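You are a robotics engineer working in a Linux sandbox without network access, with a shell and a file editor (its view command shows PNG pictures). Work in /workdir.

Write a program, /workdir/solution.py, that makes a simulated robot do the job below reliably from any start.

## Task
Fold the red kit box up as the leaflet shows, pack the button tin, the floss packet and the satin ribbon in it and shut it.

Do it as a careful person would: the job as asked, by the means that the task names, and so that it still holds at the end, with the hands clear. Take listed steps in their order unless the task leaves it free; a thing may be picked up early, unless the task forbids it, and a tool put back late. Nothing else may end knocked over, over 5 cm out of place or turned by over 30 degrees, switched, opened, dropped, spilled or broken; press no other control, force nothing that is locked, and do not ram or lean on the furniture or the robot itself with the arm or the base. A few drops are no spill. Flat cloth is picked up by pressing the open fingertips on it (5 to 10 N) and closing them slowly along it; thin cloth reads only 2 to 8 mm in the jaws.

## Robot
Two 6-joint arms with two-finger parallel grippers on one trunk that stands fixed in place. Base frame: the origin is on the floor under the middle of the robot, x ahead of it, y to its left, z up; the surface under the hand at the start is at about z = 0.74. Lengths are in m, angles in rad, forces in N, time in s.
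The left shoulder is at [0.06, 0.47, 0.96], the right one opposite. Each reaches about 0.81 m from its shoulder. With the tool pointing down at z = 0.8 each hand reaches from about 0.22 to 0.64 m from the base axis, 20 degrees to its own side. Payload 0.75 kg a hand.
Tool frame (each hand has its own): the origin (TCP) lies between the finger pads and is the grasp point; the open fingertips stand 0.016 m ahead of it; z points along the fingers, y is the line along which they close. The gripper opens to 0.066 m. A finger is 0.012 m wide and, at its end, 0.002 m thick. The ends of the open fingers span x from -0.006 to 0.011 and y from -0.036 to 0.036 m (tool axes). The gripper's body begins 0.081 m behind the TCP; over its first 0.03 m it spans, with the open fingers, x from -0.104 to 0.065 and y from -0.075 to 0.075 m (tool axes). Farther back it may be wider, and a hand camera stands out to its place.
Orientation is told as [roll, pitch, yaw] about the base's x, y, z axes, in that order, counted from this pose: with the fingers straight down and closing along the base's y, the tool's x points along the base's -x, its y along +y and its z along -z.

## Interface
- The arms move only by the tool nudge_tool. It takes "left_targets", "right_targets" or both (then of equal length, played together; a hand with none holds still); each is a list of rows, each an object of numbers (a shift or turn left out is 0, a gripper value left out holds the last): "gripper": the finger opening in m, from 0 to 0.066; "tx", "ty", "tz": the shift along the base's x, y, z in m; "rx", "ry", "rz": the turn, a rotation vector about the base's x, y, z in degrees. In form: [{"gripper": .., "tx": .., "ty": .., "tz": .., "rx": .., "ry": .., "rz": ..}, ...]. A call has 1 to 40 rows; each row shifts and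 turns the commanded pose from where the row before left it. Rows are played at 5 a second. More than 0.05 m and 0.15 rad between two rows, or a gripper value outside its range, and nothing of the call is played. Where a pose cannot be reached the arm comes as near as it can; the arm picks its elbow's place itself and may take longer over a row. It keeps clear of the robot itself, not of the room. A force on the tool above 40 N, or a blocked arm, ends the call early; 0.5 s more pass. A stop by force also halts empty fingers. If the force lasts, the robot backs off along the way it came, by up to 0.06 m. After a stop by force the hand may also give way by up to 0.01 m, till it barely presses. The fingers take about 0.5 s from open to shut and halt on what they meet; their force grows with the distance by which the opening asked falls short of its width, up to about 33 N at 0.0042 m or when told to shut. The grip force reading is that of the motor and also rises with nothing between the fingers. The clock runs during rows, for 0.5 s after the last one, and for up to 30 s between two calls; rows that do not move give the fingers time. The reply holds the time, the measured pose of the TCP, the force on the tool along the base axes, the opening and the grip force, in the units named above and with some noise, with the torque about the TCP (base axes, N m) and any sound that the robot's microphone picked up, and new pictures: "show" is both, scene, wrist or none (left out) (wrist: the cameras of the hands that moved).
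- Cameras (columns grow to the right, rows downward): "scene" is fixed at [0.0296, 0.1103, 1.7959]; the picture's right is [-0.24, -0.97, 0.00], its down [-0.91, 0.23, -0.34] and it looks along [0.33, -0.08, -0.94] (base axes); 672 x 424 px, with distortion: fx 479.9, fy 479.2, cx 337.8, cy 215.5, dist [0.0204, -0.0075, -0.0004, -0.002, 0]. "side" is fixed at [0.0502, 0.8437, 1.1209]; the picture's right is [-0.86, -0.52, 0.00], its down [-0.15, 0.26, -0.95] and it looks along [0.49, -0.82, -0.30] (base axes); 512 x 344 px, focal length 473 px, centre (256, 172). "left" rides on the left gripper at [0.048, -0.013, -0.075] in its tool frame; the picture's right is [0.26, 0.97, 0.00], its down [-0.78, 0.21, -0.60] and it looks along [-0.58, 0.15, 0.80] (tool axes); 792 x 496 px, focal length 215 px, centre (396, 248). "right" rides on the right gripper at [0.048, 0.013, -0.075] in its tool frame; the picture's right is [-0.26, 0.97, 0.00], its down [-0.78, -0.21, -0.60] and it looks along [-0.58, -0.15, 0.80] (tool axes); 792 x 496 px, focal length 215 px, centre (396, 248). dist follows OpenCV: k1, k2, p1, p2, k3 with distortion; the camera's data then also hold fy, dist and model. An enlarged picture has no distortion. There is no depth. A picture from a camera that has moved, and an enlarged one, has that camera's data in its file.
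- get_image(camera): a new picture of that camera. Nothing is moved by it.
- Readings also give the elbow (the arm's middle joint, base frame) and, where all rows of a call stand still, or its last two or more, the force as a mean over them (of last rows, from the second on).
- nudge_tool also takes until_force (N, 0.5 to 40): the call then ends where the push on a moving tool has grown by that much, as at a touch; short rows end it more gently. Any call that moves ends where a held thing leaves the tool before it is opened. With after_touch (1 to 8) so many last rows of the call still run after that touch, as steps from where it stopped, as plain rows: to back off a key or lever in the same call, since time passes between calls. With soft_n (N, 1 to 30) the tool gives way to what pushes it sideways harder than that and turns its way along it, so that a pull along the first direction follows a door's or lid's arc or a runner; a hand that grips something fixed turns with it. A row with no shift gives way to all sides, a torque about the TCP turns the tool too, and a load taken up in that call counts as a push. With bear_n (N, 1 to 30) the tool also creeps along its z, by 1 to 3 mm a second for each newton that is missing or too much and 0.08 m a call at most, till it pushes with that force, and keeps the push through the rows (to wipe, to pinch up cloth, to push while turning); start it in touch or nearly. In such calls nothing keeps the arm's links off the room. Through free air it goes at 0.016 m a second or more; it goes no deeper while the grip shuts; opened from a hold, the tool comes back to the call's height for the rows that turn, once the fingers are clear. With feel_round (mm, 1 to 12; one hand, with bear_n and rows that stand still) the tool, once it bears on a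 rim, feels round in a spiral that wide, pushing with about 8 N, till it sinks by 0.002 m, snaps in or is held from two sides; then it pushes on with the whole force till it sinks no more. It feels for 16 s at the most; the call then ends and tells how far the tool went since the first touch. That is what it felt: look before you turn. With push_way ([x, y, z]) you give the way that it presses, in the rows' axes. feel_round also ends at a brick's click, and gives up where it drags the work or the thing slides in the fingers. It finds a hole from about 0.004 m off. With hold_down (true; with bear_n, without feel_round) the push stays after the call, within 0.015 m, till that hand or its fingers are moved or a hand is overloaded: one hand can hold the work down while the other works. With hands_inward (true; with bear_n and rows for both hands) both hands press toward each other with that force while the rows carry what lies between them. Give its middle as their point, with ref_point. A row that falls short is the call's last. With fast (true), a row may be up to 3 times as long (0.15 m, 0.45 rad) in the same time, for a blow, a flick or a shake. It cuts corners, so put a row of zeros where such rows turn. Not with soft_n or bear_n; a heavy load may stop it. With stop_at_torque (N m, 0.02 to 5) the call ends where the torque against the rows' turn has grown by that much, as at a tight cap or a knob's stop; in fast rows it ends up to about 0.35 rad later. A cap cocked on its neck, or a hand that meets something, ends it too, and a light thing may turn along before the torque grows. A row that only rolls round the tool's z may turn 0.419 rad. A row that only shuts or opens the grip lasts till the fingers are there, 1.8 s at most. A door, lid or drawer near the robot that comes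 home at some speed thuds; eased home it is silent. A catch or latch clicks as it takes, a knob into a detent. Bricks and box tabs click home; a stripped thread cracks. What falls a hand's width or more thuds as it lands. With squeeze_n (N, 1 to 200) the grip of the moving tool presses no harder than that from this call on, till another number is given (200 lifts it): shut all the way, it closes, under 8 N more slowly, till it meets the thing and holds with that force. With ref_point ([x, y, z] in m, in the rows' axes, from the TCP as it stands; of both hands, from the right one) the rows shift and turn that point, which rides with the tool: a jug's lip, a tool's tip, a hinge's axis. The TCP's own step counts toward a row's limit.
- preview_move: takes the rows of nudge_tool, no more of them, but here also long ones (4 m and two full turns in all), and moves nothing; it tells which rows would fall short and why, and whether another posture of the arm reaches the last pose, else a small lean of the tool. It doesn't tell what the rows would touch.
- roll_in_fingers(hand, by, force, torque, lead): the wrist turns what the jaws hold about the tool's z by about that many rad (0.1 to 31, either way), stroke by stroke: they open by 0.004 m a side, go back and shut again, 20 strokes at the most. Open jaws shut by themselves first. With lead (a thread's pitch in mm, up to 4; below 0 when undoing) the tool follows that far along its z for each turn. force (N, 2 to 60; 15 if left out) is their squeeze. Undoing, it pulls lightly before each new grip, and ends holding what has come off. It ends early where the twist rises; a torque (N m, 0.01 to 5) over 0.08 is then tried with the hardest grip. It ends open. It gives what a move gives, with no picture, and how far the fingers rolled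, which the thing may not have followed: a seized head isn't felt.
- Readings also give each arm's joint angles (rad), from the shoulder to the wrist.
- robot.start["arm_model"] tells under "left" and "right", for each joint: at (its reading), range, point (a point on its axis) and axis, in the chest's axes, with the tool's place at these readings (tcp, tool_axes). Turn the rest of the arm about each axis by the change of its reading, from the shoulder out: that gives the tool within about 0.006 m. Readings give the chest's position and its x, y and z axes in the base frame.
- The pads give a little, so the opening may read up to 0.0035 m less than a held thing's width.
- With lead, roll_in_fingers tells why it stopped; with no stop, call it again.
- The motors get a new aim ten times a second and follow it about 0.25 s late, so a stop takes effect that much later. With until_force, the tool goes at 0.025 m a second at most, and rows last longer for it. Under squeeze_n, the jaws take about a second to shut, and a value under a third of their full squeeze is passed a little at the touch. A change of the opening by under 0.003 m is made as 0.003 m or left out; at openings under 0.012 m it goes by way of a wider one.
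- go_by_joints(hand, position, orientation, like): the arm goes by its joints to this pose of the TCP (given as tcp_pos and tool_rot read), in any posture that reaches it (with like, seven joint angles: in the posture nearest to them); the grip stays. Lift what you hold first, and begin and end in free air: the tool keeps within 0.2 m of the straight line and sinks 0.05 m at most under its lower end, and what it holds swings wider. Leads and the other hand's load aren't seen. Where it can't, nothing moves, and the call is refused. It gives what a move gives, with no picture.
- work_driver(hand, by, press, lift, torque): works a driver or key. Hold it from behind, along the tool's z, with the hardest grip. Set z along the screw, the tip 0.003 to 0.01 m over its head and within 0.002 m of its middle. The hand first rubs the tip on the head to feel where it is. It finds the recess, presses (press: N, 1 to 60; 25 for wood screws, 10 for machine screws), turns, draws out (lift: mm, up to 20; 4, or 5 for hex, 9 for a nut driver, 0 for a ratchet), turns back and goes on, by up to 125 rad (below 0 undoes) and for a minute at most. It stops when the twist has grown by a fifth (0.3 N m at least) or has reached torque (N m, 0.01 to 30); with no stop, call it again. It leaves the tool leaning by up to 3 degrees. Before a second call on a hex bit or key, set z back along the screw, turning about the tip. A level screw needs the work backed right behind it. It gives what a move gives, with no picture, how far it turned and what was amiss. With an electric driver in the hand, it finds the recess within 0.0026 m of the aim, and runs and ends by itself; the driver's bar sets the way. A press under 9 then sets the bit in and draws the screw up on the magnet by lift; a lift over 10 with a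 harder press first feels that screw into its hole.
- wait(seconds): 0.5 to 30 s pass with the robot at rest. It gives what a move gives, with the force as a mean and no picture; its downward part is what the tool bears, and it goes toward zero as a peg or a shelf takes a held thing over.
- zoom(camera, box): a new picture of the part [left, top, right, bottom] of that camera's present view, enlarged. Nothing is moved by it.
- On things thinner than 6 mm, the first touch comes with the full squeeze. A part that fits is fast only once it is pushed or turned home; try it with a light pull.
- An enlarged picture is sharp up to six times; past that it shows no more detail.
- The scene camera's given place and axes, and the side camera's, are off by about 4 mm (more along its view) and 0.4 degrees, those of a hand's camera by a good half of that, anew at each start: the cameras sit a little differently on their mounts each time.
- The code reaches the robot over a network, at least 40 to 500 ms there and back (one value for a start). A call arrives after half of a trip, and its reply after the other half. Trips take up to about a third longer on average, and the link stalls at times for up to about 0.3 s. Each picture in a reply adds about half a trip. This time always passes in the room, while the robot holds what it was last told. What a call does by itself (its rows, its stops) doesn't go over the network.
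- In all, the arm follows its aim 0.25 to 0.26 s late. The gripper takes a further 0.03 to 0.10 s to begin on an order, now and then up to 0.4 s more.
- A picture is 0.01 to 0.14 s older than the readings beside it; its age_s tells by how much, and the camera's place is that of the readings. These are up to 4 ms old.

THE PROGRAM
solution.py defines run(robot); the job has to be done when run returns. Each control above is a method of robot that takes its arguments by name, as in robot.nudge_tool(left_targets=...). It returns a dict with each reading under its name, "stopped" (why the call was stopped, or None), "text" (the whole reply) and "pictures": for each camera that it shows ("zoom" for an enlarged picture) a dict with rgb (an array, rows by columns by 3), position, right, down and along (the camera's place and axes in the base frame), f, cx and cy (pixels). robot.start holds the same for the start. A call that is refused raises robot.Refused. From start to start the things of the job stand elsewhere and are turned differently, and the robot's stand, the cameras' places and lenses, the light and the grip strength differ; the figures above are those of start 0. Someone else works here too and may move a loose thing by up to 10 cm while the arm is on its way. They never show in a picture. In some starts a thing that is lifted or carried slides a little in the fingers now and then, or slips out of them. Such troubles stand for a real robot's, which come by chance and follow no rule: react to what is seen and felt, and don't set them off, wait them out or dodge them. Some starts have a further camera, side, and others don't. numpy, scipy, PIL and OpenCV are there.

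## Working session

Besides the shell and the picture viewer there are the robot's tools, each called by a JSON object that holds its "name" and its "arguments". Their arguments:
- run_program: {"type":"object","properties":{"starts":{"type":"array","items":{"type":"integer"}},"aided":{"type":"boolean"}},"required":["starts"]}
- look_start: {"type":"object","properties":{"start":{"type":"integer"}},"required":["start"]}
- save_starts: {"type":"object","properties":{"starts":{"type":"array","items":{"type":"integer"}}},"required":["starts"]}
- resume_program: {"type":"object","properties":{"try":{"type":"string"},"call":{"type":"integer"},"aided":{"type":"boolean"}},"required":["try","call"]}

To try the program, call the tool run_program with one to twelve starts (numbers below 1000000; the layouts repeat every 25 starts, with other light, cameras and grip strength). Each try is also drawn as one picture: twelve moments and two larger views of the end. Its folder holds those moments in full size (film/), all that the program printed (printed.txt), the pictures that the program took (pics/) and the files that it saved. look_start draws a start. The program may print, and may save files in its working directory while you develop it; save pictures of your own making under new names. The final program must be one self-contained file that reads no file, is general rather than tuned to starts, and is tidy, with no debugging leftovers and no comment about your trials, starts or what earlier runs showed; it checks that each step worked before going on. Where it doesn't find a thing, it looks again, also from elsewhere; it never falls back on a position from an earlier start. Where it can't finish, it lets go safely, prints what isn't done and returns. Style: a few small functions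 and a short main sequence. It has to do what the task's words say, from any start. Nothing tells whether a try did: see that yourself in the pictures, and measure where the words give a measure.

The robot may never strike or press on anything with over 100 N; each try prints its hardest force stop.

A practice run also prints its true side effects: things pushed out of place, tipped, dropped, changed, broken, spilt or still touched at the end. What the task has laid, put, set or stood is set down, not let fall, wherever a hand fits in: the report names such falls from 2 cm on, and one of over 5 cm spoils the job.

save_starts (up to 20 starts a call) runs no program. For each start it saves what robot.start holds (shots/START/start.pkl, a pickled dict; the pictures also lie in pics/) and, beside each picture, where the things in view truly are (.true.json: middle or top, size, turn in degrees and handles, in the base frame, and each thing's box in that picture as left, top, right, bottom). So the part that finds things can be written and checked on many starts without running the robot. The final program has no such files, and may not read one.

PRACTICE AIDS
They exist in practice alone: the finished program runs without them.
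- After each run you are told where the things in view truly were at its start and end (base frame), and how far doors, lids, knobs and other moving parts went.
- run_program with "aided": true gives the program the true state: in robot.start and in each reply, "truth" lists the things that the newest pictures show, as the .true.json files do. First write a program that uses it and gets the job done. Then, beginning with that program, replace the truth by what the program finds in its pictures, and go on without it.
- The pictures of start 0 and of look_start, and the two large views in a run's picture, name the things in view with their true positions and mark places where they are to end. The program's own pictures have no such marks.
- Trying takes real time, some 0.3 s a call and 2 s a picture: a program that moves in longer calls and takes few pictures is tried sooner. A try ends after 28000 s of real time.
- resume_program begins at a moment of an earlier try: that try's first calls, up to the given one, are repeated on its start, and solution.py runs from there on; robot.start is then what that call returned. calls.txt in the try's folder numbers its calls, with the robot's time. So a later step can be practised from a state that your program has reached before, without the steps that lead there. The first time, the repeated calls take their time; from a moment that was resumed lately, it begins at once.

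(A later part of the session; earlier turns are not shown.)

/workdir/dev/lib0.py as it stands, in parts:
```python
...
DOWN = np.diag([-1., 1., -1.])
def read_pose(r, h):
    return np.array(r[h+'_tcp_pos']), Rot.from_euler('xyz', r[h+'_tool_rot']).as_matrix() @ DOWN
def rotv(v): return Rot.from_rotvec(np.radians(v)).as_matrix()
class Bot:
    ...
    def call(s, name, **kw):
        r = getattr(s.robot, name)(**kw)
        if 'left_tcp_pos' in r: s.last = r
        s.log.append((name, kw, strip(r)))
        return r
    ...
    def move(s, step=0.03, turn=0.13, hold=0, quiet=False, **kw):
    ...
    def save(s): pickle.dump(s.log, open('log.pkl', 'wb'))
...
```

```bash
cd /workdir; d=$(ls -d runs/* | tail -1); cat $d/printed.txt; ls $d $d/pics
```

```text
#1 t=3.6 left p=[0.3522 0.5496 1.0026] err_mm=[ 2.2 -0.4  2.6] err_deg=[-0.9 -0.2  0.2] F=[5.9, 0.5, 1.3] w=0.066 gf=0.2
#1 t=3.6 right p=[ 0.3449 -0.5465  1.0013] err_mm=[-5.1  3.5  1.3] err_deg=[ 1.   0.4 -0.3] F=[-5.7, 1.6, -2.7] w=0.066 gf=0.0
clock: 3.6
left_tcp_pos: [0.3522, 0.5496, 1.0026]
left_tool_rot: [-0.016, -0.003, 0.003]
left_wrist_force: [5.9, 0.5, 1.3]
left_wrist_torque: [0.09, -0.09, 0.07]
left_gripper_width: 0.066
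left_grip_force: 0.2
left_joint angles: [-0.276, -0.164, 0.0, 1.948, 0.016, 1.36, -0.276]
left_elbow: [0.0688, 0.473, 1.266]
right_tcp_pos: [0.3449, -0.5465, 1.0013]
right_tool_rot: [0.017, 0.007, -0.005]
right_wrist_force: [-5.7, 1.6, -2.7]
right_wrist_torque: [-0.02, 0.08, -0.11]
right_gripper_width: 0.066
right_grip_force: 0.0
right_joint angles: [-0.274, -0.182, 0.0, 1.969, 0.016, 1.367, -0.272]
right_elbow: [0.064, -0.4709, 1.2659]
left joints allow a turn about the tool's z of: [2.793, -3.316]
right joints allow a turn about the tool's z of: [3.316, -2.618]
chest position: [-0.0002, -0.0001, 0.9599]
chest axes: [[1.0, 0.0, 0.0], [0.0, 1.0, 0.0], [0.0, 0.0, 1.0]]
#2 t=4.9 left p=[0.3521 0.5495 1.0026] err_mm=[ 2.1 -0.5  2.6] err_deg=[-0.9 -0.1  0.2] F=[6.2, 0.8, 0.5] w=0.066 gf=0.0
#2 t=4.9 right p=[ 0.3451 -0.5467  1.0014] err_mm=[-4.9  3.3  1.4] err_deg=[ 1.   0.4 -0.2] F=[-5.9, 2.2, -2.5] w=0.066 gf=0.1
#3 t=6.1 left p=[0.3521 0.5495 1.0026] err_mm=[ 2.1 -0.5  2.6] err_deg=[-0.9 -0.1  0.2] F=[5.8, 1.2, 0.5] w=0.066 gf=0.1
#3 t=6.1 right p=[ 0.3451 -0.5467  1.0014] err_mm=[-4.9  3.3  1.4] err_deg=[ 1.   0.4 -0.2] F=[-5.7, 2.7, -2.4] w=0.066 gf=0.0
#9 t=8.0 left p=[0.3488 0.5484 1.0089] err_mm=[-1.2 -1.6 -1.1] err_deg=[-1.1  0.6  0.1] F=[0.3, -1.5, -3.7] w=0.066 gf=0.0
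#10 t=8.8 left p=[0.351  0.5491 1.0065] err_mm=[ 1.  -0.9  6.5] err_deg=[-0.9 -0.3  0.2] F=[4.4, 1.0, 1.5] w=0.066 gf=0.0
#11 t=9.7 left p=[0.3512 0.5491 1.0064] err_mm=[-0.8 -0.9  6.4] err_deg=[-0.8 -0.4  0.2] F=[0.6, 0.2, 1.0] w=0.066 gf=0.1
#12 t=10.5 left p=[0.3521 0.5493 1.0049] err_mm=[-1.9 -0.7  4.9] err_deg=[-0.9 -0.3  0.2] F=[-3.7, -1.7, -0.1] w=0.066 gf=0.1
#13 t=11.4 left p=[0.3523 0.5492 1.0037] err_mm=[-3.7 -0.8  3.7] err_deg=[-0.9 -0.1  0.2] F=[-5.2, -0.3, -1.8] w=0.066 gf=0.1
#14 t=12.2 left p=[0.3548 0.5502 1.0041] err_mm=[-3.2  0.2  4.1] err_deg=[-0.9 -0.2  0.2] F=[-6.3, -1.1, -2.6] w=0.066 gf=0.1
#15 t=13.1 left p=[0.3549 0.5502 1.0041] err_mm=[-3.1 -1.8  4.1] err_deg=[-0.9 -0.2  0.2] F=[-6.0, -1.9, -2.1] w=0.066 gf=0.0
#16 t=13.9 left p=[0.3555 0.5509 1.0041] err_mm=[-2.5 -3.1  4.1] err_deg=[-0.9 -0.2  0.1] F=[-5.9, -1.9, -1.5] w=0.066 gf=0.0
#17 t=14.7 left p=[0.3556 0.5532 1.004 ] err_mm=[-2.4 -2.8  4. ] err_deg=[-0.9 -0.2  0.1] F=[-5.2, -2.7, -3.1] w=0.066 gf=0.0
#18 t=15.6 left p=[0.3562 0.5534 1.0057] err_mm=[-1.8 -2.6  3.7] err_deg=[-0.9 -0.2  0.1] F=[-4.8, -2.2, -1.4] w=0.066 gf=0.0
#19 t=16.4 left p=[0.3565 0.5536 1.0071] err_mm=[-1.5 -2.4  3.1] err_deg=[-0.9 -0.2 -0. ] F=[-3.9, -2.5, -2.7] w=0.066 gf=0.0
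#20 t=17.3 left p=[0.3569 0.5535 1.0088] err_mm=[-1.1 -2.5  2.8] err_deg=[-0.9 -0.2 -0. ] F=[-5.3, -2.4, -2.9] w=0.066 gf=0.1
#21 t=18.1 left p=[0.3571 0.5539 1.0088] err_mm=[-0.9 -2.1  4.8] err_deg=[-0.9 -0.3  0.1] F=[-1.5, -1.8, 0.5] w=0.066 gf=0.0
#22 t=19.0 left p=[0.3581 0.5544 1.0083] err_mm=[ 0.1 -1.6  6.3] err_deg=[-0.8 -0.6  0.1] F=[-1.4, -1.5, 1.1] w=0.066 gf=0.2
#23 t=19.8 left p=[0.3596 0.5548 1.0076] err_mm=[ 1.6 -1.2  7.6] err_deg=[-0.7 -0.7  0.1] F=[1.4, -0.8, 3.5] w=0.066 gf=0.0
#24 t=20.6 left p=[0.3591 0.5546 1.0053] err_mm=[ 1.1 -1.4  7.3] err_deg=[-0.8 -0.7  0.1] F=[0.6, -1.4, 2.3] w=0.066 gf=0.0
#25 t=23.5 left p=[0.4159 0.2531 0.9021] err_mm=[-4.1  3.1  2.1] err_deg=[-0.1 -0.1 -0. ] F=[-5.9, 4.0, -0.2] w=0.066 gf=0.0
#26 t=25.1 left p=[0.4174 0.155  0.8525] err_mm=[-2.6  5.   2.5] err_deg=[ 0.1 -0.2  0. ] F=[-5.4, 5.8, 0.9] w=0.066 gf=0.0
#27 t=26.9 left p=[0.4181 0.1004 0.8239] err_mm=[-1.9  0.4  3.9] err_deg=[ 0.2 -0.5  0.3] F=[0.8, -1.0, 2.4] w=0.066 gf=0.1
#28 t=29.3 left p=[0.4185 0.1056 0.8129] err_mm=[-1.5  5.6 -7.1] err_deg=[0.2 1.4 0.1] F=[5.2, -5.5, -5.3] w=0.066 gf=0.1
#29 t=30.8 left p=[0.4201 0.1012 0.8048] err_mm=[0.1 1.2 4.8] err_deg=[-0.1 -0.  -0.6] F=[1.0, -1.8, 3.0] w=0.066 gf=0.1
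clock: 30.8
left_tcp_pos: [0.4201, 0.1012, 0.8048]
left_tool_rot: [-0.002, -1.049, -0.794]
left_wrist_force: [1.0, -1.8, 3.0]
left_wrist_torque: [0.09, 0.02, -0.01]
left_gripper_width: 0.066
left_grip_force: 0.1
left_joint angles: [0.798, 0.588, 0.0, 2.119, 0.003, -0.614, -0.002]
left_elbow: [0.2112, 0.3149, 1.1761]
right_tcp_pos: [0.3452, -0.5467, 1.0014]
right_tool_rot: [0.019, 0.007, -0.003]
right_wrist_force: [-4.5, 2.8, -2.6]
right_wrist_torque: [-0.03, 0.08, -0.11]
right_gripper_width: 0.066
right_grip_force: 0.1
right_joint angles: [-0.274, -0.18, 0.0, 1.969, 0.016, 1.367, -0.274]
right_elbow: [0.065, -0.4711, 1.2662]
left joints allow a turn about the tool's z of: [2.967, -2.967]
chest position: [-0.0002, -0.0001, 0.9599]
chest axes: [[1.0, 0.0, 0.0], [0.0, 1.0, 0.0], [0.0, 0.0, 1.0]]
#30 t=32.8 left p=[0.4201 0.1014 0.8045] err_mm=[0.1 1.4 4.5] err_deg=[-0.6  0.1 -0.3] F=[1.1, -0.5, 2.1] w=0.0 gf=26.4
left hand would fall short: row 1, 2 (row 1: joint 2 at its end (1 is at the shoulder); short by 0.015 m and 0.0 rad; no clear posture reaches the last pose from here)
18.2809317111969
runs/003_start0:
calls.txt
film
film.png
log.pkl
pics
printed.txt
solution.py

runs/003_start0/pics:
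000_left.json
000_left.png
000_right.json
000_right.png
000_scene.json
000_scene.png
000_side.json
000_side.png
005_scene.json
005_scene.png
006_zoom.json
006_zoom.png
007_zoom.json
007_zoom.png
008_zoom.json
008_zoom.png
009_zoom.json
009_zoom.png
028_left.json
028_left.png
028_scene.json
028_scene.png
029_left.json
029_left.png
029_scene.json
029_scene.png
030_left.json
030_left.png
030_scene.json
030_scene.png
031_left.json
031_left.png
031_scene.json
031_scene.png
032_left.json
032_left.png
032_scene.json
032_scene.png
033_left.json
033_left.png
033_scene.json
033_scene.png
034_side.json
034_side.png
```

```bash
cd /workdir; cat > dev/mont.py <<'EOF'
import sys, numpy as np
from PIL import Image, ImageDraw
# usage: mont.py out cols scale files...
out, cols, sc = sys.argv[1], int(sys.argv[2]), float(sys.argv[3]); fs = sys.argv[4:]
ims = [Image.open(f).convert('RGB') for f in fs]
ims = [i.resize((int(i.width*sc), int(i.height*sc)), Image.LANCZOS) for i in ims]
w, h = max(i.width for i in ims), max(i.height for i in ims)
M = Image.new('RGB', (w*cols, h*((len(ims)+cols-1)//cols)))
for k, (i, f) in enumerate(zip(ims, fs)):
    ImageDraw.Draw(i).text((3, 3), f.split('/')[-1], fill=(255, 255, 0))
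    M.paste(i, (w*(k % cols), h*(k//cols)))
M.save(out)
EOF
P=runs/003_start0/pics; python3 dev/mont.py /tmp/a.png 2 1 $P/00[6-9]_zoom.png;  python3 dev/mont.py /tmp/b.png 2 0.9 $P/029_left.png $P/030_left.png $P/031_left.png $P/033_left.png $P/033_scene.png $P/034_side.png
```

```text
(no output)
```

View /tmp/a.png

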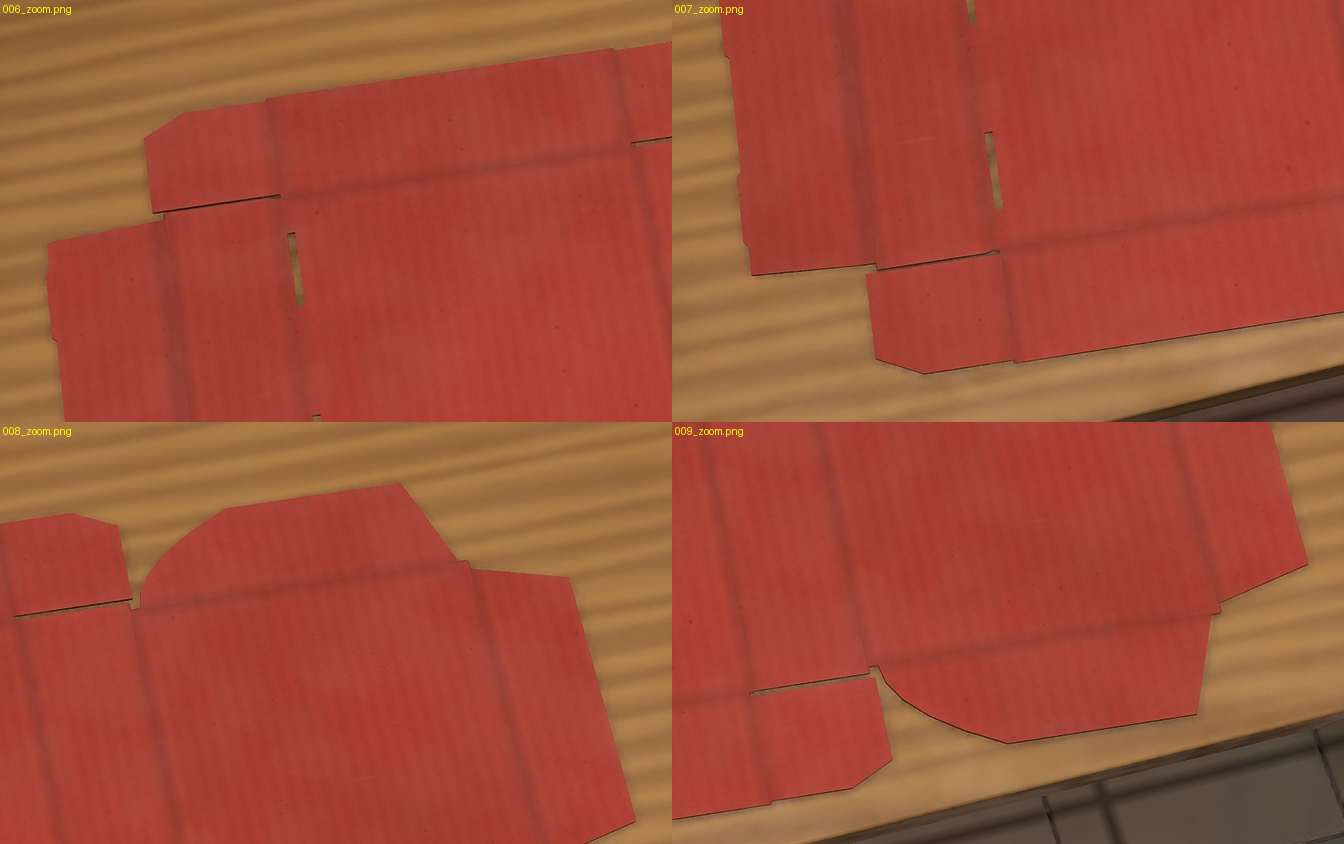

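View /tmp/b.png

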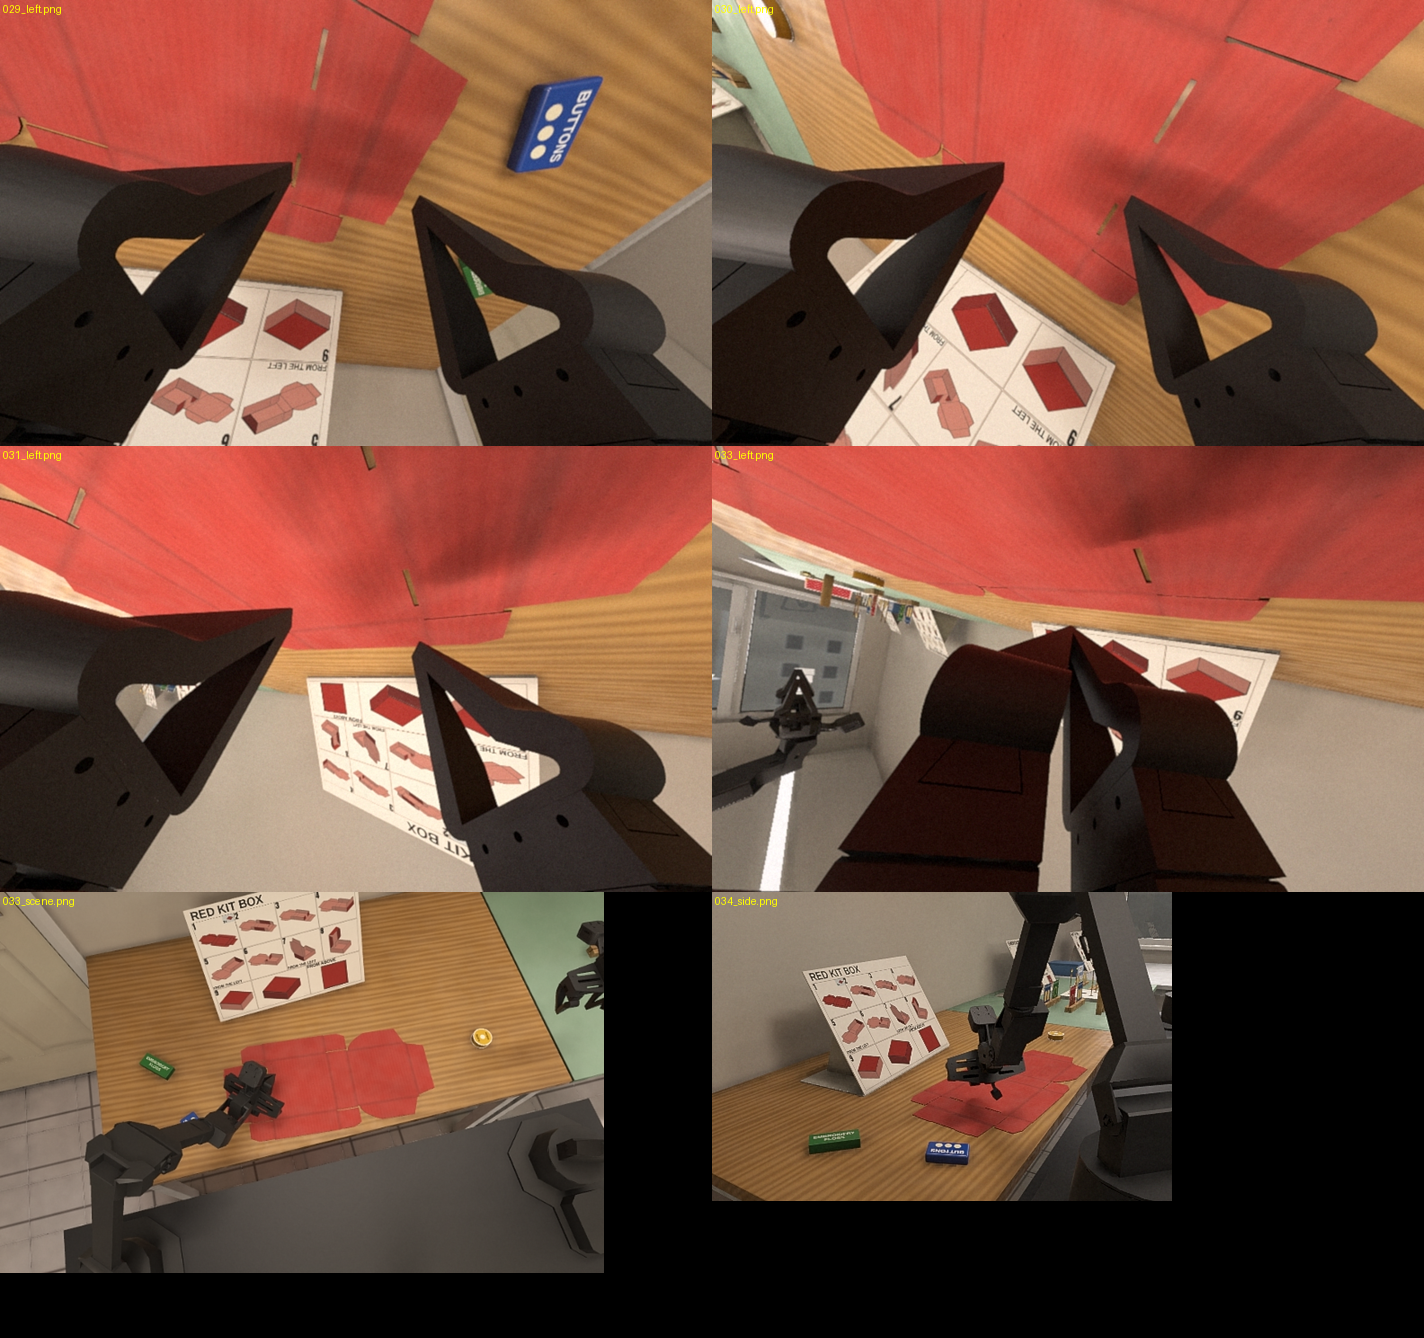

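```bash
cd /workdir; cat > /tmp/r.py <<'EOF'
import json, numpy as np, cv2
from PIL import Image
P='runs/003_start0/pics/'
a=np.radians(174.9); c=np.array([0.4053,0.036,0.7416]); ex=np.array([np.cos(a),np.sin(a),0]); ey=np.array([-np.sin(a),np.cos(a),0])
S=4
X,Y=np.meshgrid(np.arange(-150,150,1/S),np.arange(-210,360,1/S),indexing='ij')
W=c+X[...,None]/1e3*ex+Y[...,None]/1e3*ey
out=np.zeros(X.shape+(3,),np.uint8)
for k in (6,7,8,9):
    j=json.load(open(P+f'{k:03d}_zoom.json')); im=np.array(Image.open(P+f'{k:03d}_zoom.png').convert('RGB'))
    d=W-j['position']; z=d@j['along']; u=(d@j['right'])/z*j['f']+j['cx']-.5; v=(d@j['down'])/z*j['f']+j['cy']-.5
    m=(u>1)&(v>1)&(u<im.shape[1]-2)&(v<im.shape[0]-2)
    out[m]=cv2.remap(im,u.astype('f'),v.astype('f'),cv2.INTER_CUBIC)[m]
f=out.astype(float); ratio=f[...,1]/(f[...,0]+1)
mask=((ratio<0.52)&(f[...,0]>110)).astype(np.uint8)
cs,h=cv2.findContours(mask,cv2.RETR_CCOMP,cv2.CHAIN_APPROX_NONE)
for cc in cs:
    if cv2.contourArea(cc)>400:
        q=cv2.approxPolyDP(cc,2.0,True)[:,0]
        print([(round(float(p[1]/S-150),1),round(float(p[0]/S-210),1)) for p in q])
Image.fromarray(out).resize((1368,720)).save('/tmp/a.png')
EOF
python3 /tmp/r.py
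```

```text
[(-72.8, -182.2), (-60.2, -182.2), (-57.2, -184.5), (-26.5, -184.2), (-24.0, -182.2), (29.8, -182.2), (32.5, -184.2), (62.0, -184.2), (64.8, -182.2), (78.0, -182.0), (80.8, -138.0), (80.8, -128.0), (84.0, -127.2), (84.0, -81.0), (83.0, -76.0), (84.0, -73.0), (85.5, -74.0), (85.2, -116.2), (86.0, -132.5), (123.5, -132.5), (133.0, -113.8), (133.8, -89.8), (133.2, -74.8), (135.0, -72.5), (134.5, 90.5), (134.2, 92.0), (133.0, 92.5), (132.8, 129.0), (122.8, 148.2), (85.2, 148.2), (85.0, 92.5), (83.8, 92.0), (82.2, 94.8), (82.2, 146.2), (79.2, 146.8), (80.0, 151.2), (87.0, 152.2), (96.0, 158.2), (105.2, 168.2), (114.5, 182.5), (123.2, 199.8), (123.2, 285.8), (80.5, 302.8), (79.0, 304.5), (79.2, 307.5), (78.2, 308.5), (74.2, 309.0), (70.2, 324.2), (69.2, 325.8), (69.8, 326.0), (68.0, 330.5), (67.2, 335.2), (66.5, 336.0), (62.8, 352.0), (61.8, 353.0), (-60.8, 352.8), (-72.5, 308.8), (-76.2, 308.2), (-77.0, 307.5), (-77.2, 303.5), (-121.5, 285.5), (-121.2, 200.2), (-112.2, 182.5), (-103.0, 168.2), (-94.2, 158.8), (-84.2, 152.2), (-77.0, 151.0), (-76.2, 150.0), (-76.2, 146.8), (-79.5, 145.5), (-79.0, 95.8), (-80.2, 91.8), (-81.5, 91.8), (-82.0, 93.0), (-82.2, 148.0), (-120.0, 148.0), (-130.0, 128.0), (-129.5, 92.5), (-131.0, 91.5), (-131.2, 85.2), (-130.5, -72.5), (-129.0, -74.2), (-129.0, -113.0), (-118.5, -132.8), (-81.0, -132.5), (-81.2, -74.0), (-80.5, -73.2), (-78.8, -74.0), (-80.0, -82.0), (-79.2, -127.8), (-76.8, -128.0), (-76.0, -130.5), (-73.8, -174.8)]
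[(28.2, -72.0), (28.8, -68.8), (64.0, -68.5), (65.5, -69.5), (65.5, -72.0), (64.5, -72.8), (29.2, -72.8)]
[(-61.2, -71.0), (-61.0, -69.0), (-25.2, -68.8), (-24.0, -69.5), (-24.0, -72.0), (-24.8, -72.8), (-58.2, -73.0), (-60.8, -72.8)]
```

View /tmp/a.png

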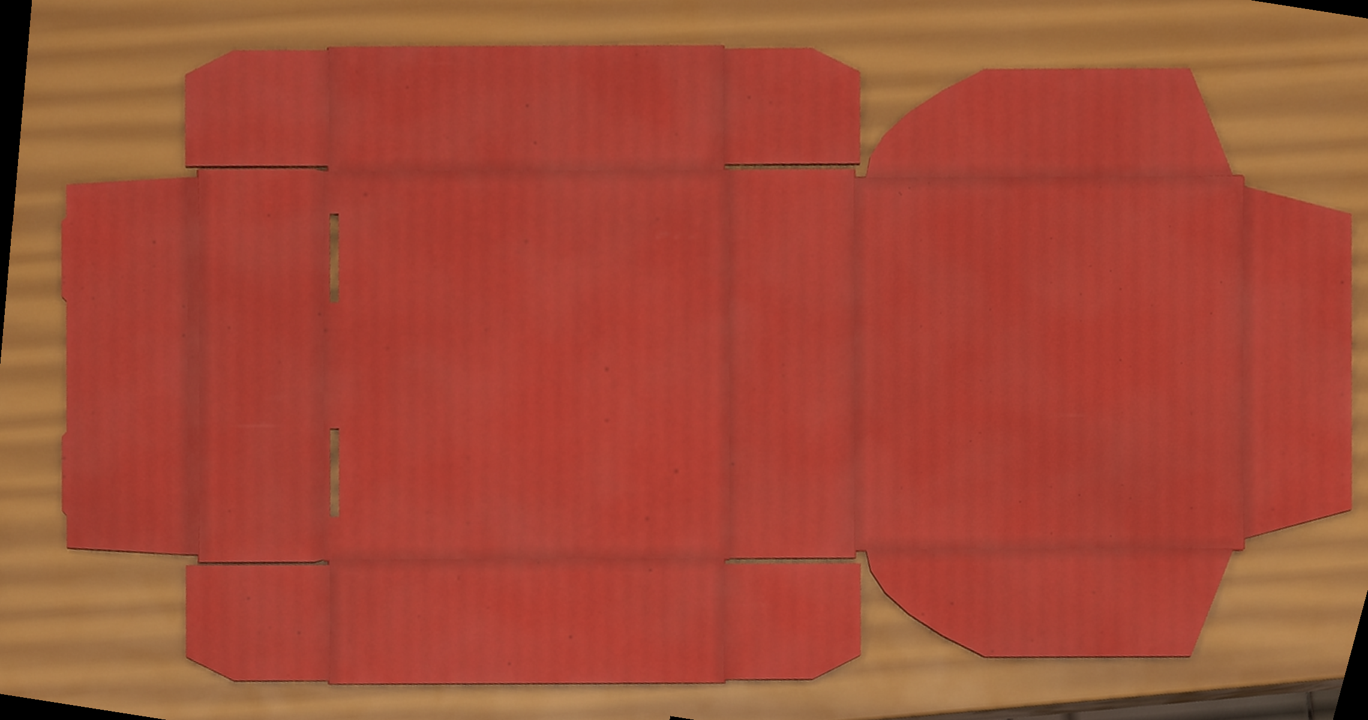

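```bash
cd /workdir
cat > dev/vis0.py <<'EOF'
import cv2
from scipy.optimize import least_squares
TABLE = 0.74
def _m(pts): return [(-x, y) for x, y in pts]
def _sym(pts): return pts + _m(pts)[::-1]
_side = [(81, -82.2), (133, -82.2), (133, 82.2), (81, 82.2)]
_fear = [(83.4, -82.2), (83.4, -141.8), (121, -141.8), (131.3, -122.5), (131.3, -82.2)]
_bear = [(131.3, 82.2), (131.3, 119.5), (121.4, 138.9), (83.5, 138.9), (83.5, 82.2)]
_wing = [(77.6, 141.5), (85.5, 143), (95, 149.2), (104, 158.9), (113.3, 173.2), (122.3, 190.7), (122.3, 276.3), (77.6, 294.3)]
# name: parent, hinge point, hinge axis, outline (mm, flat)
PANELS = {
 'base': (None, (0, 0), (1, 0), _sym([(81, -84.6), (81, 84.6)])),
 'side+': ('base', (81, 0), (0, -1), _side), 'side-': ('base', (-81, 0), (0, 1), _m(_side)[::-1]),
 'fear+': ('side+', (0, -82.2), (-1, 0), _fear), 'fear-': ('side-', (0, -82.2), (-1, 0), _m(_fear)[::-1]),
 'bear+': ('side+', (0, 82.2), (1, 0), _bear), 'bear-': ('side-', (0, 82.2), (1, 0), _m(_bear)[::-1]),
 'front': ('base', (0, -84.6), (-1, 0), _sym([(81.7, -136.6), (81.7, -84.6)])),
 'top': ('front', (0, -136.6), (-1, 0), _sym([(78.5, -141.5), (78.5, -136.6)])),
 'inner': ('top', (0, -141.5), (-1, 0), _sym([(26.5, -191.5), (29, -193.6), (59.8, -193.6), (62.4, -191.5), (75.4, -191.5), (78.5, -141.5)])),
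 'back': ('base', (0, 84.6), (1, 0), _sym([(80.8, 84.6), (80.8, 136.4)])),
 'lid': ('back', (0, 136.4), (1, 0), _sym([(77.6, 136.4), (77.6, 298.5)])),
 'wing+': ('lid', (77.6, 0), (0, -1), _wing), 'wing-': ('lid', (-77.6, 0), (0, 1), _m(_wing)[::-1]),
 'flap': ('lid', (0, 298.5), (1, 0), _sym([(73.5, 298.5), (61.3, 343.3)])),
}
SLOTS = [[(26.3, -82), (63.3, -82), (63.3, -78), (26.3, -78)], [(-63.3, -82), (-26.3, -82), (-26.3, -78), (-63.3, -78)]]
def frames(ang):
    F = {}
    for n, (par, piv, ax, _) in PANELS.items():
        R = Rot.from_rotvec(np.radians(ang.get(n, 0.0))*np.array([*ax, 0.])).as_matrix(); p = np.array([*piv, 0])/1e3
        T = np.eye(4); T[:3, :3] = R; T[:3, 3] = p-R@p
        F[n] = T if par is None else F[par]@T
    return F
def tf(T, P): return np.asarray(P)@T[:3, :3].T+T[:3, 3]
def pose(p, R):
    T = np.eye(4); T[:3, :3] = R; T[:3, 3] = p; return T
def cam_pose(pic):
    U, _, V = np.linalg.svd(np.array([pic['right'], pic['down'], pic['along']]).T)
    return pose(pic['position'], U@V)
def project(pic, Pc):
    x, y = Pc[..., 0]/np.maximum(Pc[..., 2], 1e-3), Pc[..., 1]/np.maximum(Pc[..., 2], 1e-3)
    if 'dist' in pic:
        k1, k2, p1, p2, k3 = pic['dist']; r = np.minimum(x*x+y*y, 2); s = 1+r*(k1+r*(k2+r*k3))
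        x, y = x*s+2*p1*x*y+p2*(r+2*x*x), y*s+p1*(r+2*y*y)+2*p2*x*y
    return np.stack([x*pic['f']+pic['cx']-.5, y*pic.get('fy', pic['f'])+pic['cy']-.5], -1)
def redness(rgb):
    L = np.log(cv2.GaussianBlur(rgb.astype('f'), (0, 0), 0.7)+12)
    return L[..., 0]+0.5*L[..., 2]-1.5*L[..., 1]
def flat_edges(gap=3.0):
    P, N = [], []
    polys = [np.array(v[3], 'f') for v in PANELS.values()]
    for sign, group in ((1, polys), (-1, [np.array(s, 'f') for s in SLOTS])):
        for q in group:
            for a, b in zip(q, np.roll(q, -1, 0)):
                L = np.linalg.norm(b-a)
                if L < 3.5: continue
                t = (b-a)/L; n = sign*np.array([t[1], -t[0]])
                k = max(1, int(L/gap))
                for s in (np.arange(k)+.5)/k:
                    p = a+(b-a)*s
                    if sign < 0 or all(cv2.pointPolygonTest(o, tuple(map(float, p+3.5*n)), False) < 0 for o in polys):
                        P.append([*p, 0.8]); N.append([*n, 0])
    return np.array(P)/1e3, np.array(N)
FLAT = flat_edges()
def sample(img, uv): return cv2.remap(img, uv[..., 0].astype('f'), uv[..., 1].astype('f'), cv2.INTER_LINEAR, borderMode=cv2.BORDER_REPLICATE)
def twist(x): return pose(x[:3], Rot.from_rotvec(x[3:6]).as_matrix())
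def fit_flat(pic, T, keep=None, reach=(30, 20, 12, 8, 5, 3, 3), sig=(0.01,)*3+(0.07,)*3, at=(0, 0, 0.09)):
    """T: box in camera; returns refined T."""
    red = redness(pic['rgb']); lum = cv2.GaussianBlur(pic['rgb'][..., 0].astype('f'), (0, 0), 0.7)
    P, N = FLAT
    if keep is not None: P, N = P[keep(P)], N[keep(P)]
    H, W = red.shape; x = np.zeros(6); A = pose(at, np.eye(3)); Ai = np.linalg.inv(A)
    for rad in reach:
        Tc = A@twist(x)@Ai@T; Pc = tf(Tc, P); uv = project(pic, Pc)
        t = project(pic, tf(Tc, P+1e-3*np.cross([0, 0, 1], N)))-uv; t /= np.linalg.norm(t, axis=1)[:, None]+1e-9
        n = np.stack([t[:, 1], -t[:, 0]], 1); n *= np.sign(np.sum(n*(project(pic, tf(Tc, P+1e-3*N))-uv), 1))[:, None]
        s = np.arange(-rad-2, rad+2.1, 0.5); q = uv[:, None]+s[None, :, None]*n[:, None]
        r, l = sample(red, q), sample(lum, q)
        ok = (q[..., 0] > 1) & (q[..., 0] < W-2) & (q[..., 1] > 1) & (q[..., 1] < H-2) & (Pc[:, 2:] > 0.02)
        g = (r[:, :-8]-r[:, 8:])*(ok[:, 8:] & ok[:, :-8] & (r[:, :-8] > 0.45) & (l[:, 8:] > 70) & (l[:, :-8] > 70))
        fine = r[:, 3:-5]-r[:, 5:-3]
        sc = np.where(g > 0.3, fine, 0)*np.exp(-0.5*(s[4:-4]/rad)**2)
        k = sc.argmax(1); i = np.arange(len(k)); m = sc[i, k] > 0.04
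        w = np.stack([np.maximum(fine[i, np.clip(k+d, 0, fine.shape[1]-1)], 0)**2 for d in range(-2, 3)], 1)
        off = s[4:-4][k]+0.5*(w@np.arange(-2, 3))/(w.sum(1)+1e-9)
        tgt = (uv+off[:, None]*n)[m]; nn = n[m]; PP = P[m]
        c = max(0.6, rad/5)
        def res(x):
            e = np.sum((project(pic, tf(A@twist(x)@Ai@T, PP))-tgt)*nn, 1)/c
            return np.r_[np.sign(e)*np.sqrt(np.log1p(e*e)), 2*x/sig]
        x = least_squares(res, x, x_scale=sig, max_nfev=12).x
    Tc = A@twist(x)@Ai@T
    e = np.sum((project(pic, tf(Tc, PP))-tgt)*nn, 1)
    return Tc, int((abs(e) < 1.2).sum()), len(e), float(np.median(abs(e))) if len(e) else 9
def draw(pic, T, ang={}, col=(0, 255, 0), im=None, S=1):
    im = cv2.resize(pic['rgb'], None, fx=S, fy=S, interpolation=cv2.INTER_CUBIC) if im is None else im
    for n, F in frames(ang).items():
        for q in [PANELS[n][3]]+(SLOTS if n == 'base' else []):
            q = np.array(q, float); q = np.concatenate([np.linspace(a, b, 12) for a, b in zip(q, np.roll(q, -1, 0))])
            Pc = tf(T@F, np.c_[q, 0*q[:, 0]]/1e3); uv = (project(pic, Pc)+.5)*S-.5
            for k in range(len(q)-1):
                if min(Pc[k, 2], Pc[k+1, 2]) > 0.015: cv2.line(im, tuple((uv[k]*16).astype(int)), tuple((uv[k+1]*16).astype(int)), col, 1, cv2.LINE_AA, 4)
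    return im
EOF
cat > dev/off.py <<'EOF'
import json, glob
from PIL import Image
def load(f):
    j = json.load(open(f.replace('.png', '.json'))); j['rgb'] = np.array(Image.open(f).convert('RGB')); return j
EOF
cat dev/lib0.py dev/vis0.py dev/off.py > /tmp/t.py; cat >> /tmp/t.py <<'EOF'
B=pose([0.4053,0.036,0.7408],rotv([0,0,174.9]))
ims=[]
CL=pose([0.048,-0.013,-0.075],np.array([[0.26,0.97,0],[-0.78,0.21,-0.6],[-0.58,0.15,0.8]]).T)
log=pickle.load(open('runs/003_start0/log.pkl','rb'))
for n,k in (('000_right',0),('000_left',0),('028_left',25),('029_left',26),('030_left',27),('031_left',28),('032_left',29),('033_left',30)):
    p=load(f'runs/003_start0/pics/{n}.png'); C=cam_pose(p); T0=np.linalg.inv(C)@B
    t=time.time(); T,a,b,e=fit_flat(p,T0); t=time.time()-t
    Ct=B@np.linalg.inv(T); D=Ct@np.linalg.inv(C)
    tp,tR=read_pose(log[k][2],n[4:]); 
    print(n,a,b,round(e,2),'tcp err',np.round((tf(D,tp)-tp)*1e3,1),'rot',np.round(np.degrees(Rot.from_matrix(D[:3,:3]).as_rotvec()),2),round(t,2))
    M=np.linalg.inv(pose(tp,tR))@C
    ims.append(draw(p,T,im=draw(p,T0,col=(0,0,255))))
print(M)
Image.fromarray(np.vstack([np.hstack(ims[2*i:2*i+2]) for i in range(3)])).resize((1400,1315)).save('/tmp/a.png')
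EOF
python3 /tmp/t.py
```

```text
000_right 490 490 0.07 tcp err [-0.1 -1.  -1.5] rot [ 1.42  1.83 -2.4 ] 0.05
000_left 192 192 0.05 tcp err [1.  4.2 2.1] rot [1.11 1.16 1.17] 0.04
028_left 150 152 0.07 tcp err [2.6 5.8 0.7] rot [0.98 1.34 0.89] 0.04
029_left 200 200 0.08 tcp err [2.1 6.2 0.4] rot [1.2  0.82 0.89] 0.05
030_left 290 293 0.05 tcp err [-0.2  3.3 -2.3] rot [ 0.43  1.86 -0.04] 0.04
031_left 230 231 0.1 tcp err [ 1.3  0.6 -2.4] rot [-0.08  2.23  0.04] 0.04
032_left 295 301 0.09 tcp err [ 2.7  1.4 -3.6] rot [ 0.19  2.2  -0.09] 0.04
033_left 297 299 0.09 tcp err [ 2.5  1.5 -3.7] rot [ 0.12  2.12 -0.18] 0.05
[[ 0.2564 -0.776  -0.5763  0.048 ]
 [ 0.9666  0.205   0.1541 -0.014 ]
 [-0.0014 -0.5965  0.8026 -0.0753]
 [ 0.      0.      0.      1.    ]]
```

View /tmp/a.png

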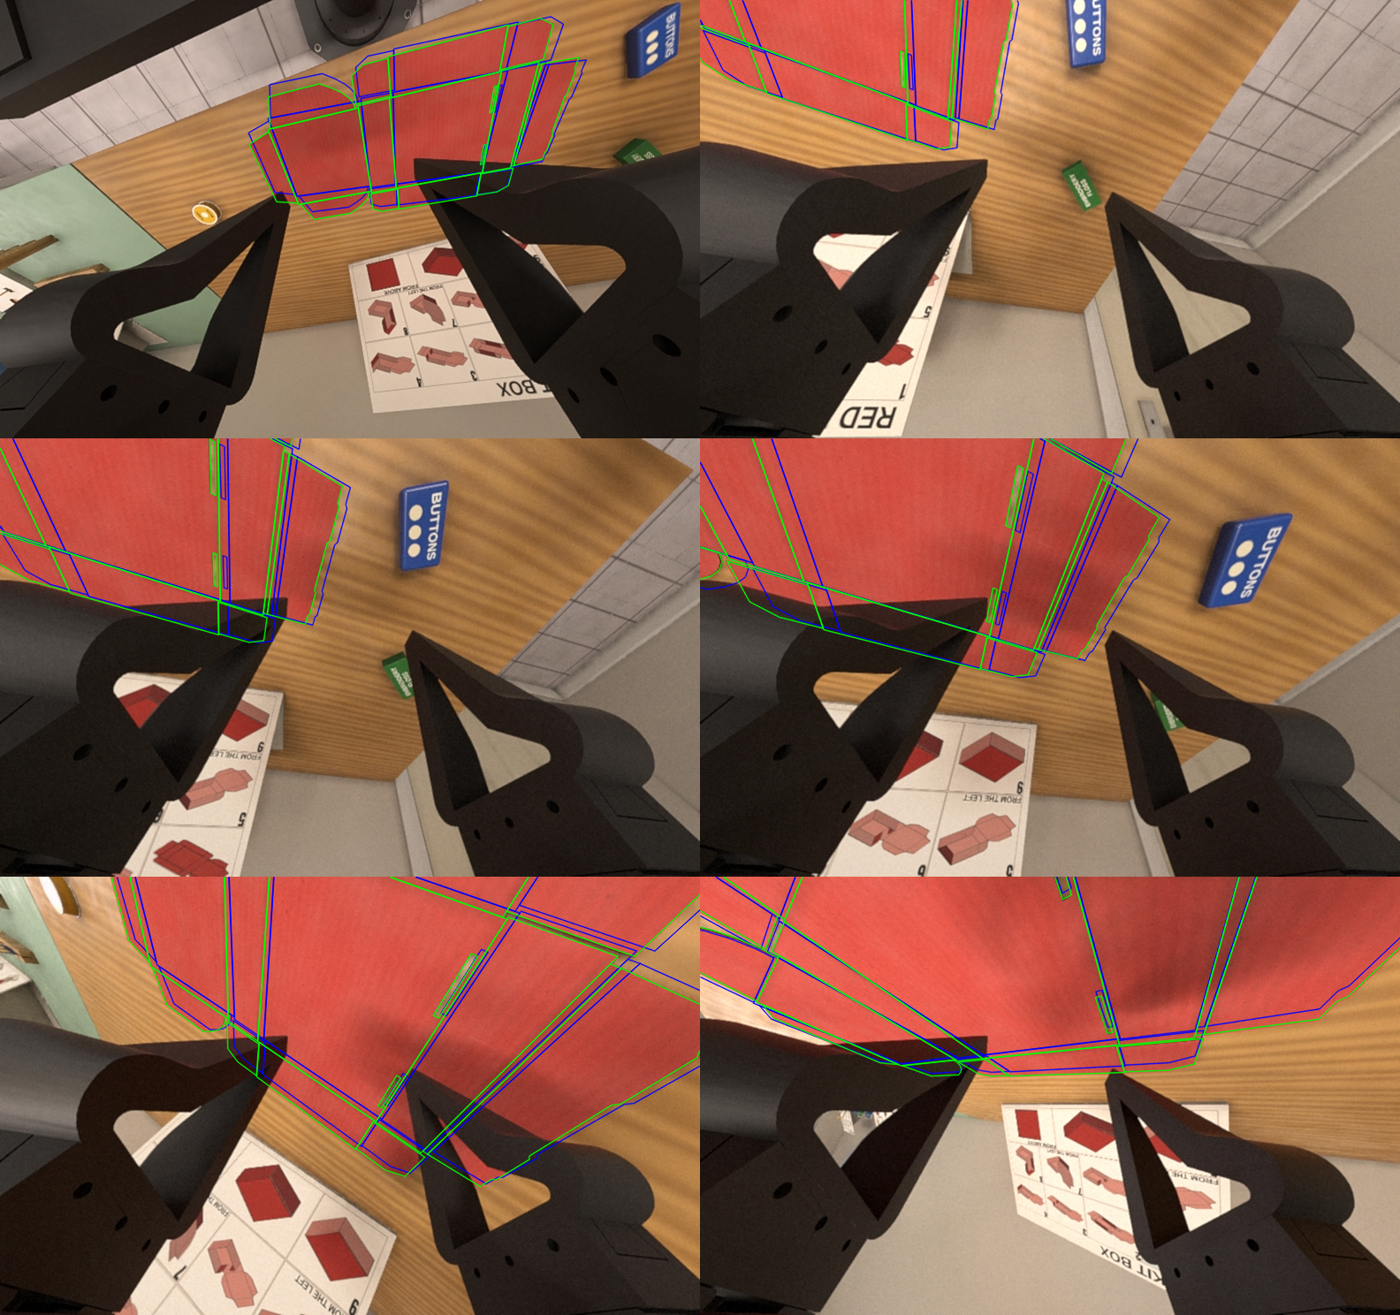

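```bash
cd /workdir; cat > dev/e2.py <<'EOF'
def zoom_at(b, cam, pic, P, half):
    uv = project(pic, tf(np.linalg.inv(cam_pose(pic)), np.array(P)))
    H, W = pic['rgb'].shape[:2]; hy = half*H/W
    u = float(np.clip(uv[0], half, W-half)); v = float(np.clip(uv[1], hy, H-hy))
    return b.call('zoom', camera=cam, box=[int(u-half), int(v-hy), int(u+half), int(v+hy)])
def run(robot):
    b = Bot(robot); side = robot.start['pictures']['side']
    p = np.array([0.36,0.30,0.98])
    az = np.degrees(np.arctan2(0.30-0.8437, 0.36-0.0502))
    b.move(right=[((0.35,-0.55,1.0), DOWN, None)])
    for yaw, g in ((az,0.066),(az,0.0),(az+90,0.066),(az+45,0.066)):
        b.move(left=[(p, rotv([0,0,yaw])@DOWN, g)], hold=3)
        zoom_at(b,'side',side,p+[0,0,0.06],150); zoom_at(b,'side',side,p+[0,0,0.02],65)
    b.move(left=[((0.42,0.15,0.85), DOWN, 0.066)], hold=2, show='wrist')
    b.call('zoom',camera='left',box=[290,140,490,265])
    b.move(left=[((0.42,0.15,0.85), DOWN, 0.0)], hold=3, show='wrist')
    b.call('zoom',camera='left',box=[335,160,467,243])
    b.save()
EOF
cat dev/lib0.py dev/vis0.py dev/e2.py > solution.py
```

```text
(no output)
```

{"name": "run_program", "arguments": {"starts": [0]}}

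```text
start 0: the program ran to its end; ended at 22 s after 17 calls; force stops 0; side effects: none; picture: runs/004_start0/film.png
truly, at the start (base frame, m): red kit box middle [0.405, 0.036, 0.741], turned 175.0 degrees; button tin middle [0.358, 0.318, 0.749], turned 24.0 degrees; red kit box inside top [0.405, 0.035, 0.742], turned 175.0 degrees; floss packet middle [0.544, 0.387, 0.749], turned -134.0 degrees; satin ribbon middle [0.414, -0.467, 0.749], turned -1.0 degrees; red kit box inner wall middle [0.42, 0.202, 0.741], turned to -0.0 degrees (shut 90.0, open 0.0); red kit box wall top middle [0.417, 0.174, 0.741], turned to -0.0 degrees (shut 90.0, open 0.0); red kit box front wall middle [0.415, 0.146, 0.741], turned to -0.0 degrees (shut 90.0, open 0.0); red kit box left front ear middle [0.521, 0.138, 0.741], turned to -0.0 degrees (shut 90.0, open 0.0); red kit box right back ear middle [0.289, -0.064, 0.741], turned to 0.0 degrees (shut 90.0, open 0.0); red kit box back wall middle [0.396, -0.074, 0.741], turned to -0.0 degrees (shut 90.0, open 0.0); red kit box right lid wing middle [0.288, -0.176, 0.741], turned to 0.0 degrees (shut 90.0, open 0.0); red kit box lid middle [0.386, -0.181, 0.741], turned to 0.0 degrees (shut 90.0, open 0.0); red kit box right front ear middle [0.309, 0.156, 0.741], turned to -0.0 degrees (shut 90.0, open 0.0); red kit box right side middle [0.299, 0.045, 0.741], turned to -0.0 degrees (shut 90.0, open 0.0); red kit box left lid wing middle [0.484, -0.193, 0.741], turned to 0.0 degrees (shut 90.0, open 0.0)
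truly, at the end (base frame, m): red kit box middle [0.405, 0.036, 0.741], turned 175.0 degrees; button tin middle [0.358, 0.318, 0.749], turned 24.0 degrees; red kit box inside top [0.405, 0.035, 0.742], turned 175.0 degrees; floss packet middle [0.544, 0.387, 0.749], turned -134.0 degrees; satin ribbon middle [0.414, -0.467, 0.749], turned -1.0 degrees; red kit box front wall middle [0.415, 0.146, 0.741], turned to -0.0 degrees (shut 90.0, open 0.0); red kit box wall top middle [0.417, 0.174, 0.741], turned to -0.0 degrees (shut 90.0, open 0.0); red kit box inner wall middle [0.42, 0.202, 0.741], turned to -0.0 degrees (shut 90.0, open 0.0); red kit box left front ear middle [0.521, 0.138, 0.741], turned to -0.0 degrees (shut 90.0, open 0.0); red kit box right front ear middle [0.309, 0.156, 0.741], turned to -0.0 degrees (shut 90.0, open 0.0); red kit box left side middle [0.512, 0.027, 0.741], turned to -0.0 degrees (shut 90.0, open 0.0); red kit box right side middle [0.299, 0.045, 0.741], turned to -0.0 degrees (shut 90.0, open 0.0); red kit box back wall middle [0.396, -0.074, 0.741], turned to -0.0 degrees (shut 90.0, open 0.0); red kit box left back ear middle [0.502, -0.083, 0.741], turned to 0.0 degrees (shut 90.0, open 0.0); red kit box right back ear middle [0.289, -0.064, 0.741], turned to 0.0 degrees (shut 90.0, open 0.0); leaflet middle [0.746, 0.0, 0.873], turned -86.0 degrees
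truly, parts that move: red kit box inner wall turns from 90 (shut) to 0 (open) degrees: -0 at the start, -0 to -0 on the way, -0 at the end; red kit box wall top turns from 90 (shut) to 0 (open) degrees: -0 at the start, -0 to -0 on the way, -0 at the end; red kit box front wall turns from 90 (shut) to 0 (open) degrees: -0 at the start, -0 to -0 on the way, -0 at the end; red kit box left front ear turns from 90 (shut) to 0 (open) degrees: -0 at the start, -0 to -0 on the way, -0 at the end; red kit box right back ear turns from 90 (shut) to 0 (open) degrees: 0 at the start, 0 to 0 on the way, 0 at the end; red kit box back wall turns from 90 (shut) to 0 (open) degrees: -0 at the start, -0 to -0 on the way, -0 at the end; red kit box right lid wing turns from 90 (shut) to 0 (open) degrees: 0 at the start, 0 to 0 on the way, 0 at the end; red kit box lid turns from 90 (shut) to 0 (open) degrees: 0 at the start, 0 to 0 on the way, 0 at the end
#1 t=3.6 right p=[ 0.3445 -0.5463  1.0029] err_mm=[-5.5  3.7  2.9] err_deg=[ 1.1  0.6 -0.3] F=[-5.9, 1.7, -2.5] w=0.066 gf=0.0
#2 t=6.7 left p=[0.362  0.301  0.9806] err_mm=[2.  1.  0.6] err_deg=[-0.5  1.1  0.6] F=[6.4, -2.4, -0.6] w=0.066 gf=0.1
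#5 t=8.9 left p=[0.3616 0.3012 0.9804] err_mm=[1.6 1.2 0.4] err_deg=[-0.4  1.   0.6] F=[6.1, -2.9, 0.6] w=0.0 gf=26.2
#8 t=13.2 left p=[0.3616 0.3017 0.9803] err_mm=[1.6 1.7 0.3] err_deg=[ 1.1 -0.1 -0. ] F=[4.2, -0.8, -1.8] w=0.066 gf=0.1
#11 t=16.2 left p=[0.3603 0.2988 0.9802] err_mm=[ 0.3 -1.2  0.2] err_deg=[ 0.1 -0.   0. ] F=[5.6, -4.5, 0.0] w=0.066 gf=0.1
#14 t=19.1 left p=[0.4177 0.1554 0.8503] err_mm=[-2.3  5.4  0.3] err_deg=[ 0.3 -0.3 -0.2] F=[-6.3, 6.3, 0.7] w=0.066 gf=0.0
#16 t=21.2 left p=[0.4191 0.1543 0.8499] err_mm=[-0.9  4.3 -0.1] err_deg=[ 0.4 -0.1 -0.2] F=[-6.0, 5.8, 1.0] w=0.0 gf=25.6
```

```bash
cd /workdir; d=$(ls -d runs/* | tail -1); ls $d/pics/*.png; python3 dev/mont.py /tmp/a.png 2 1.3 $(ls $d/pics/*zoom.png | head -6);  python3 dev/mont.py /tmp/b.png 2 0.9 $(ls $d/pics/*zoom.png | tail -4)
```

```text
runs/004_start0/pics/000_left.png
runs/004_start0/pics/000_right.png
runs/004_start0/pics/000_scene.png
runs/004_start0/pics/000_side.png
runs/004_start0/pics/004_zoom.png
runs/004_start0/pics/005_zoom.png
runs/004_start0/pics/007_zoom.png
runs/004_start0/pics/008_zoom.png
runs/004_start0/pics/011_zoom.png
runs/004_start0/pics/012_zoom.png
runs/004_start0/pics/014_zoom.png
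runs/004_start0/pics/015_zoom.png
runs/004_start0/pics/016_left.png
runs/004_start0/pics/018_zoom.png
runs/004_start0/pics/019_left.png
runs/004_start0/pics/020_zoom.png
```

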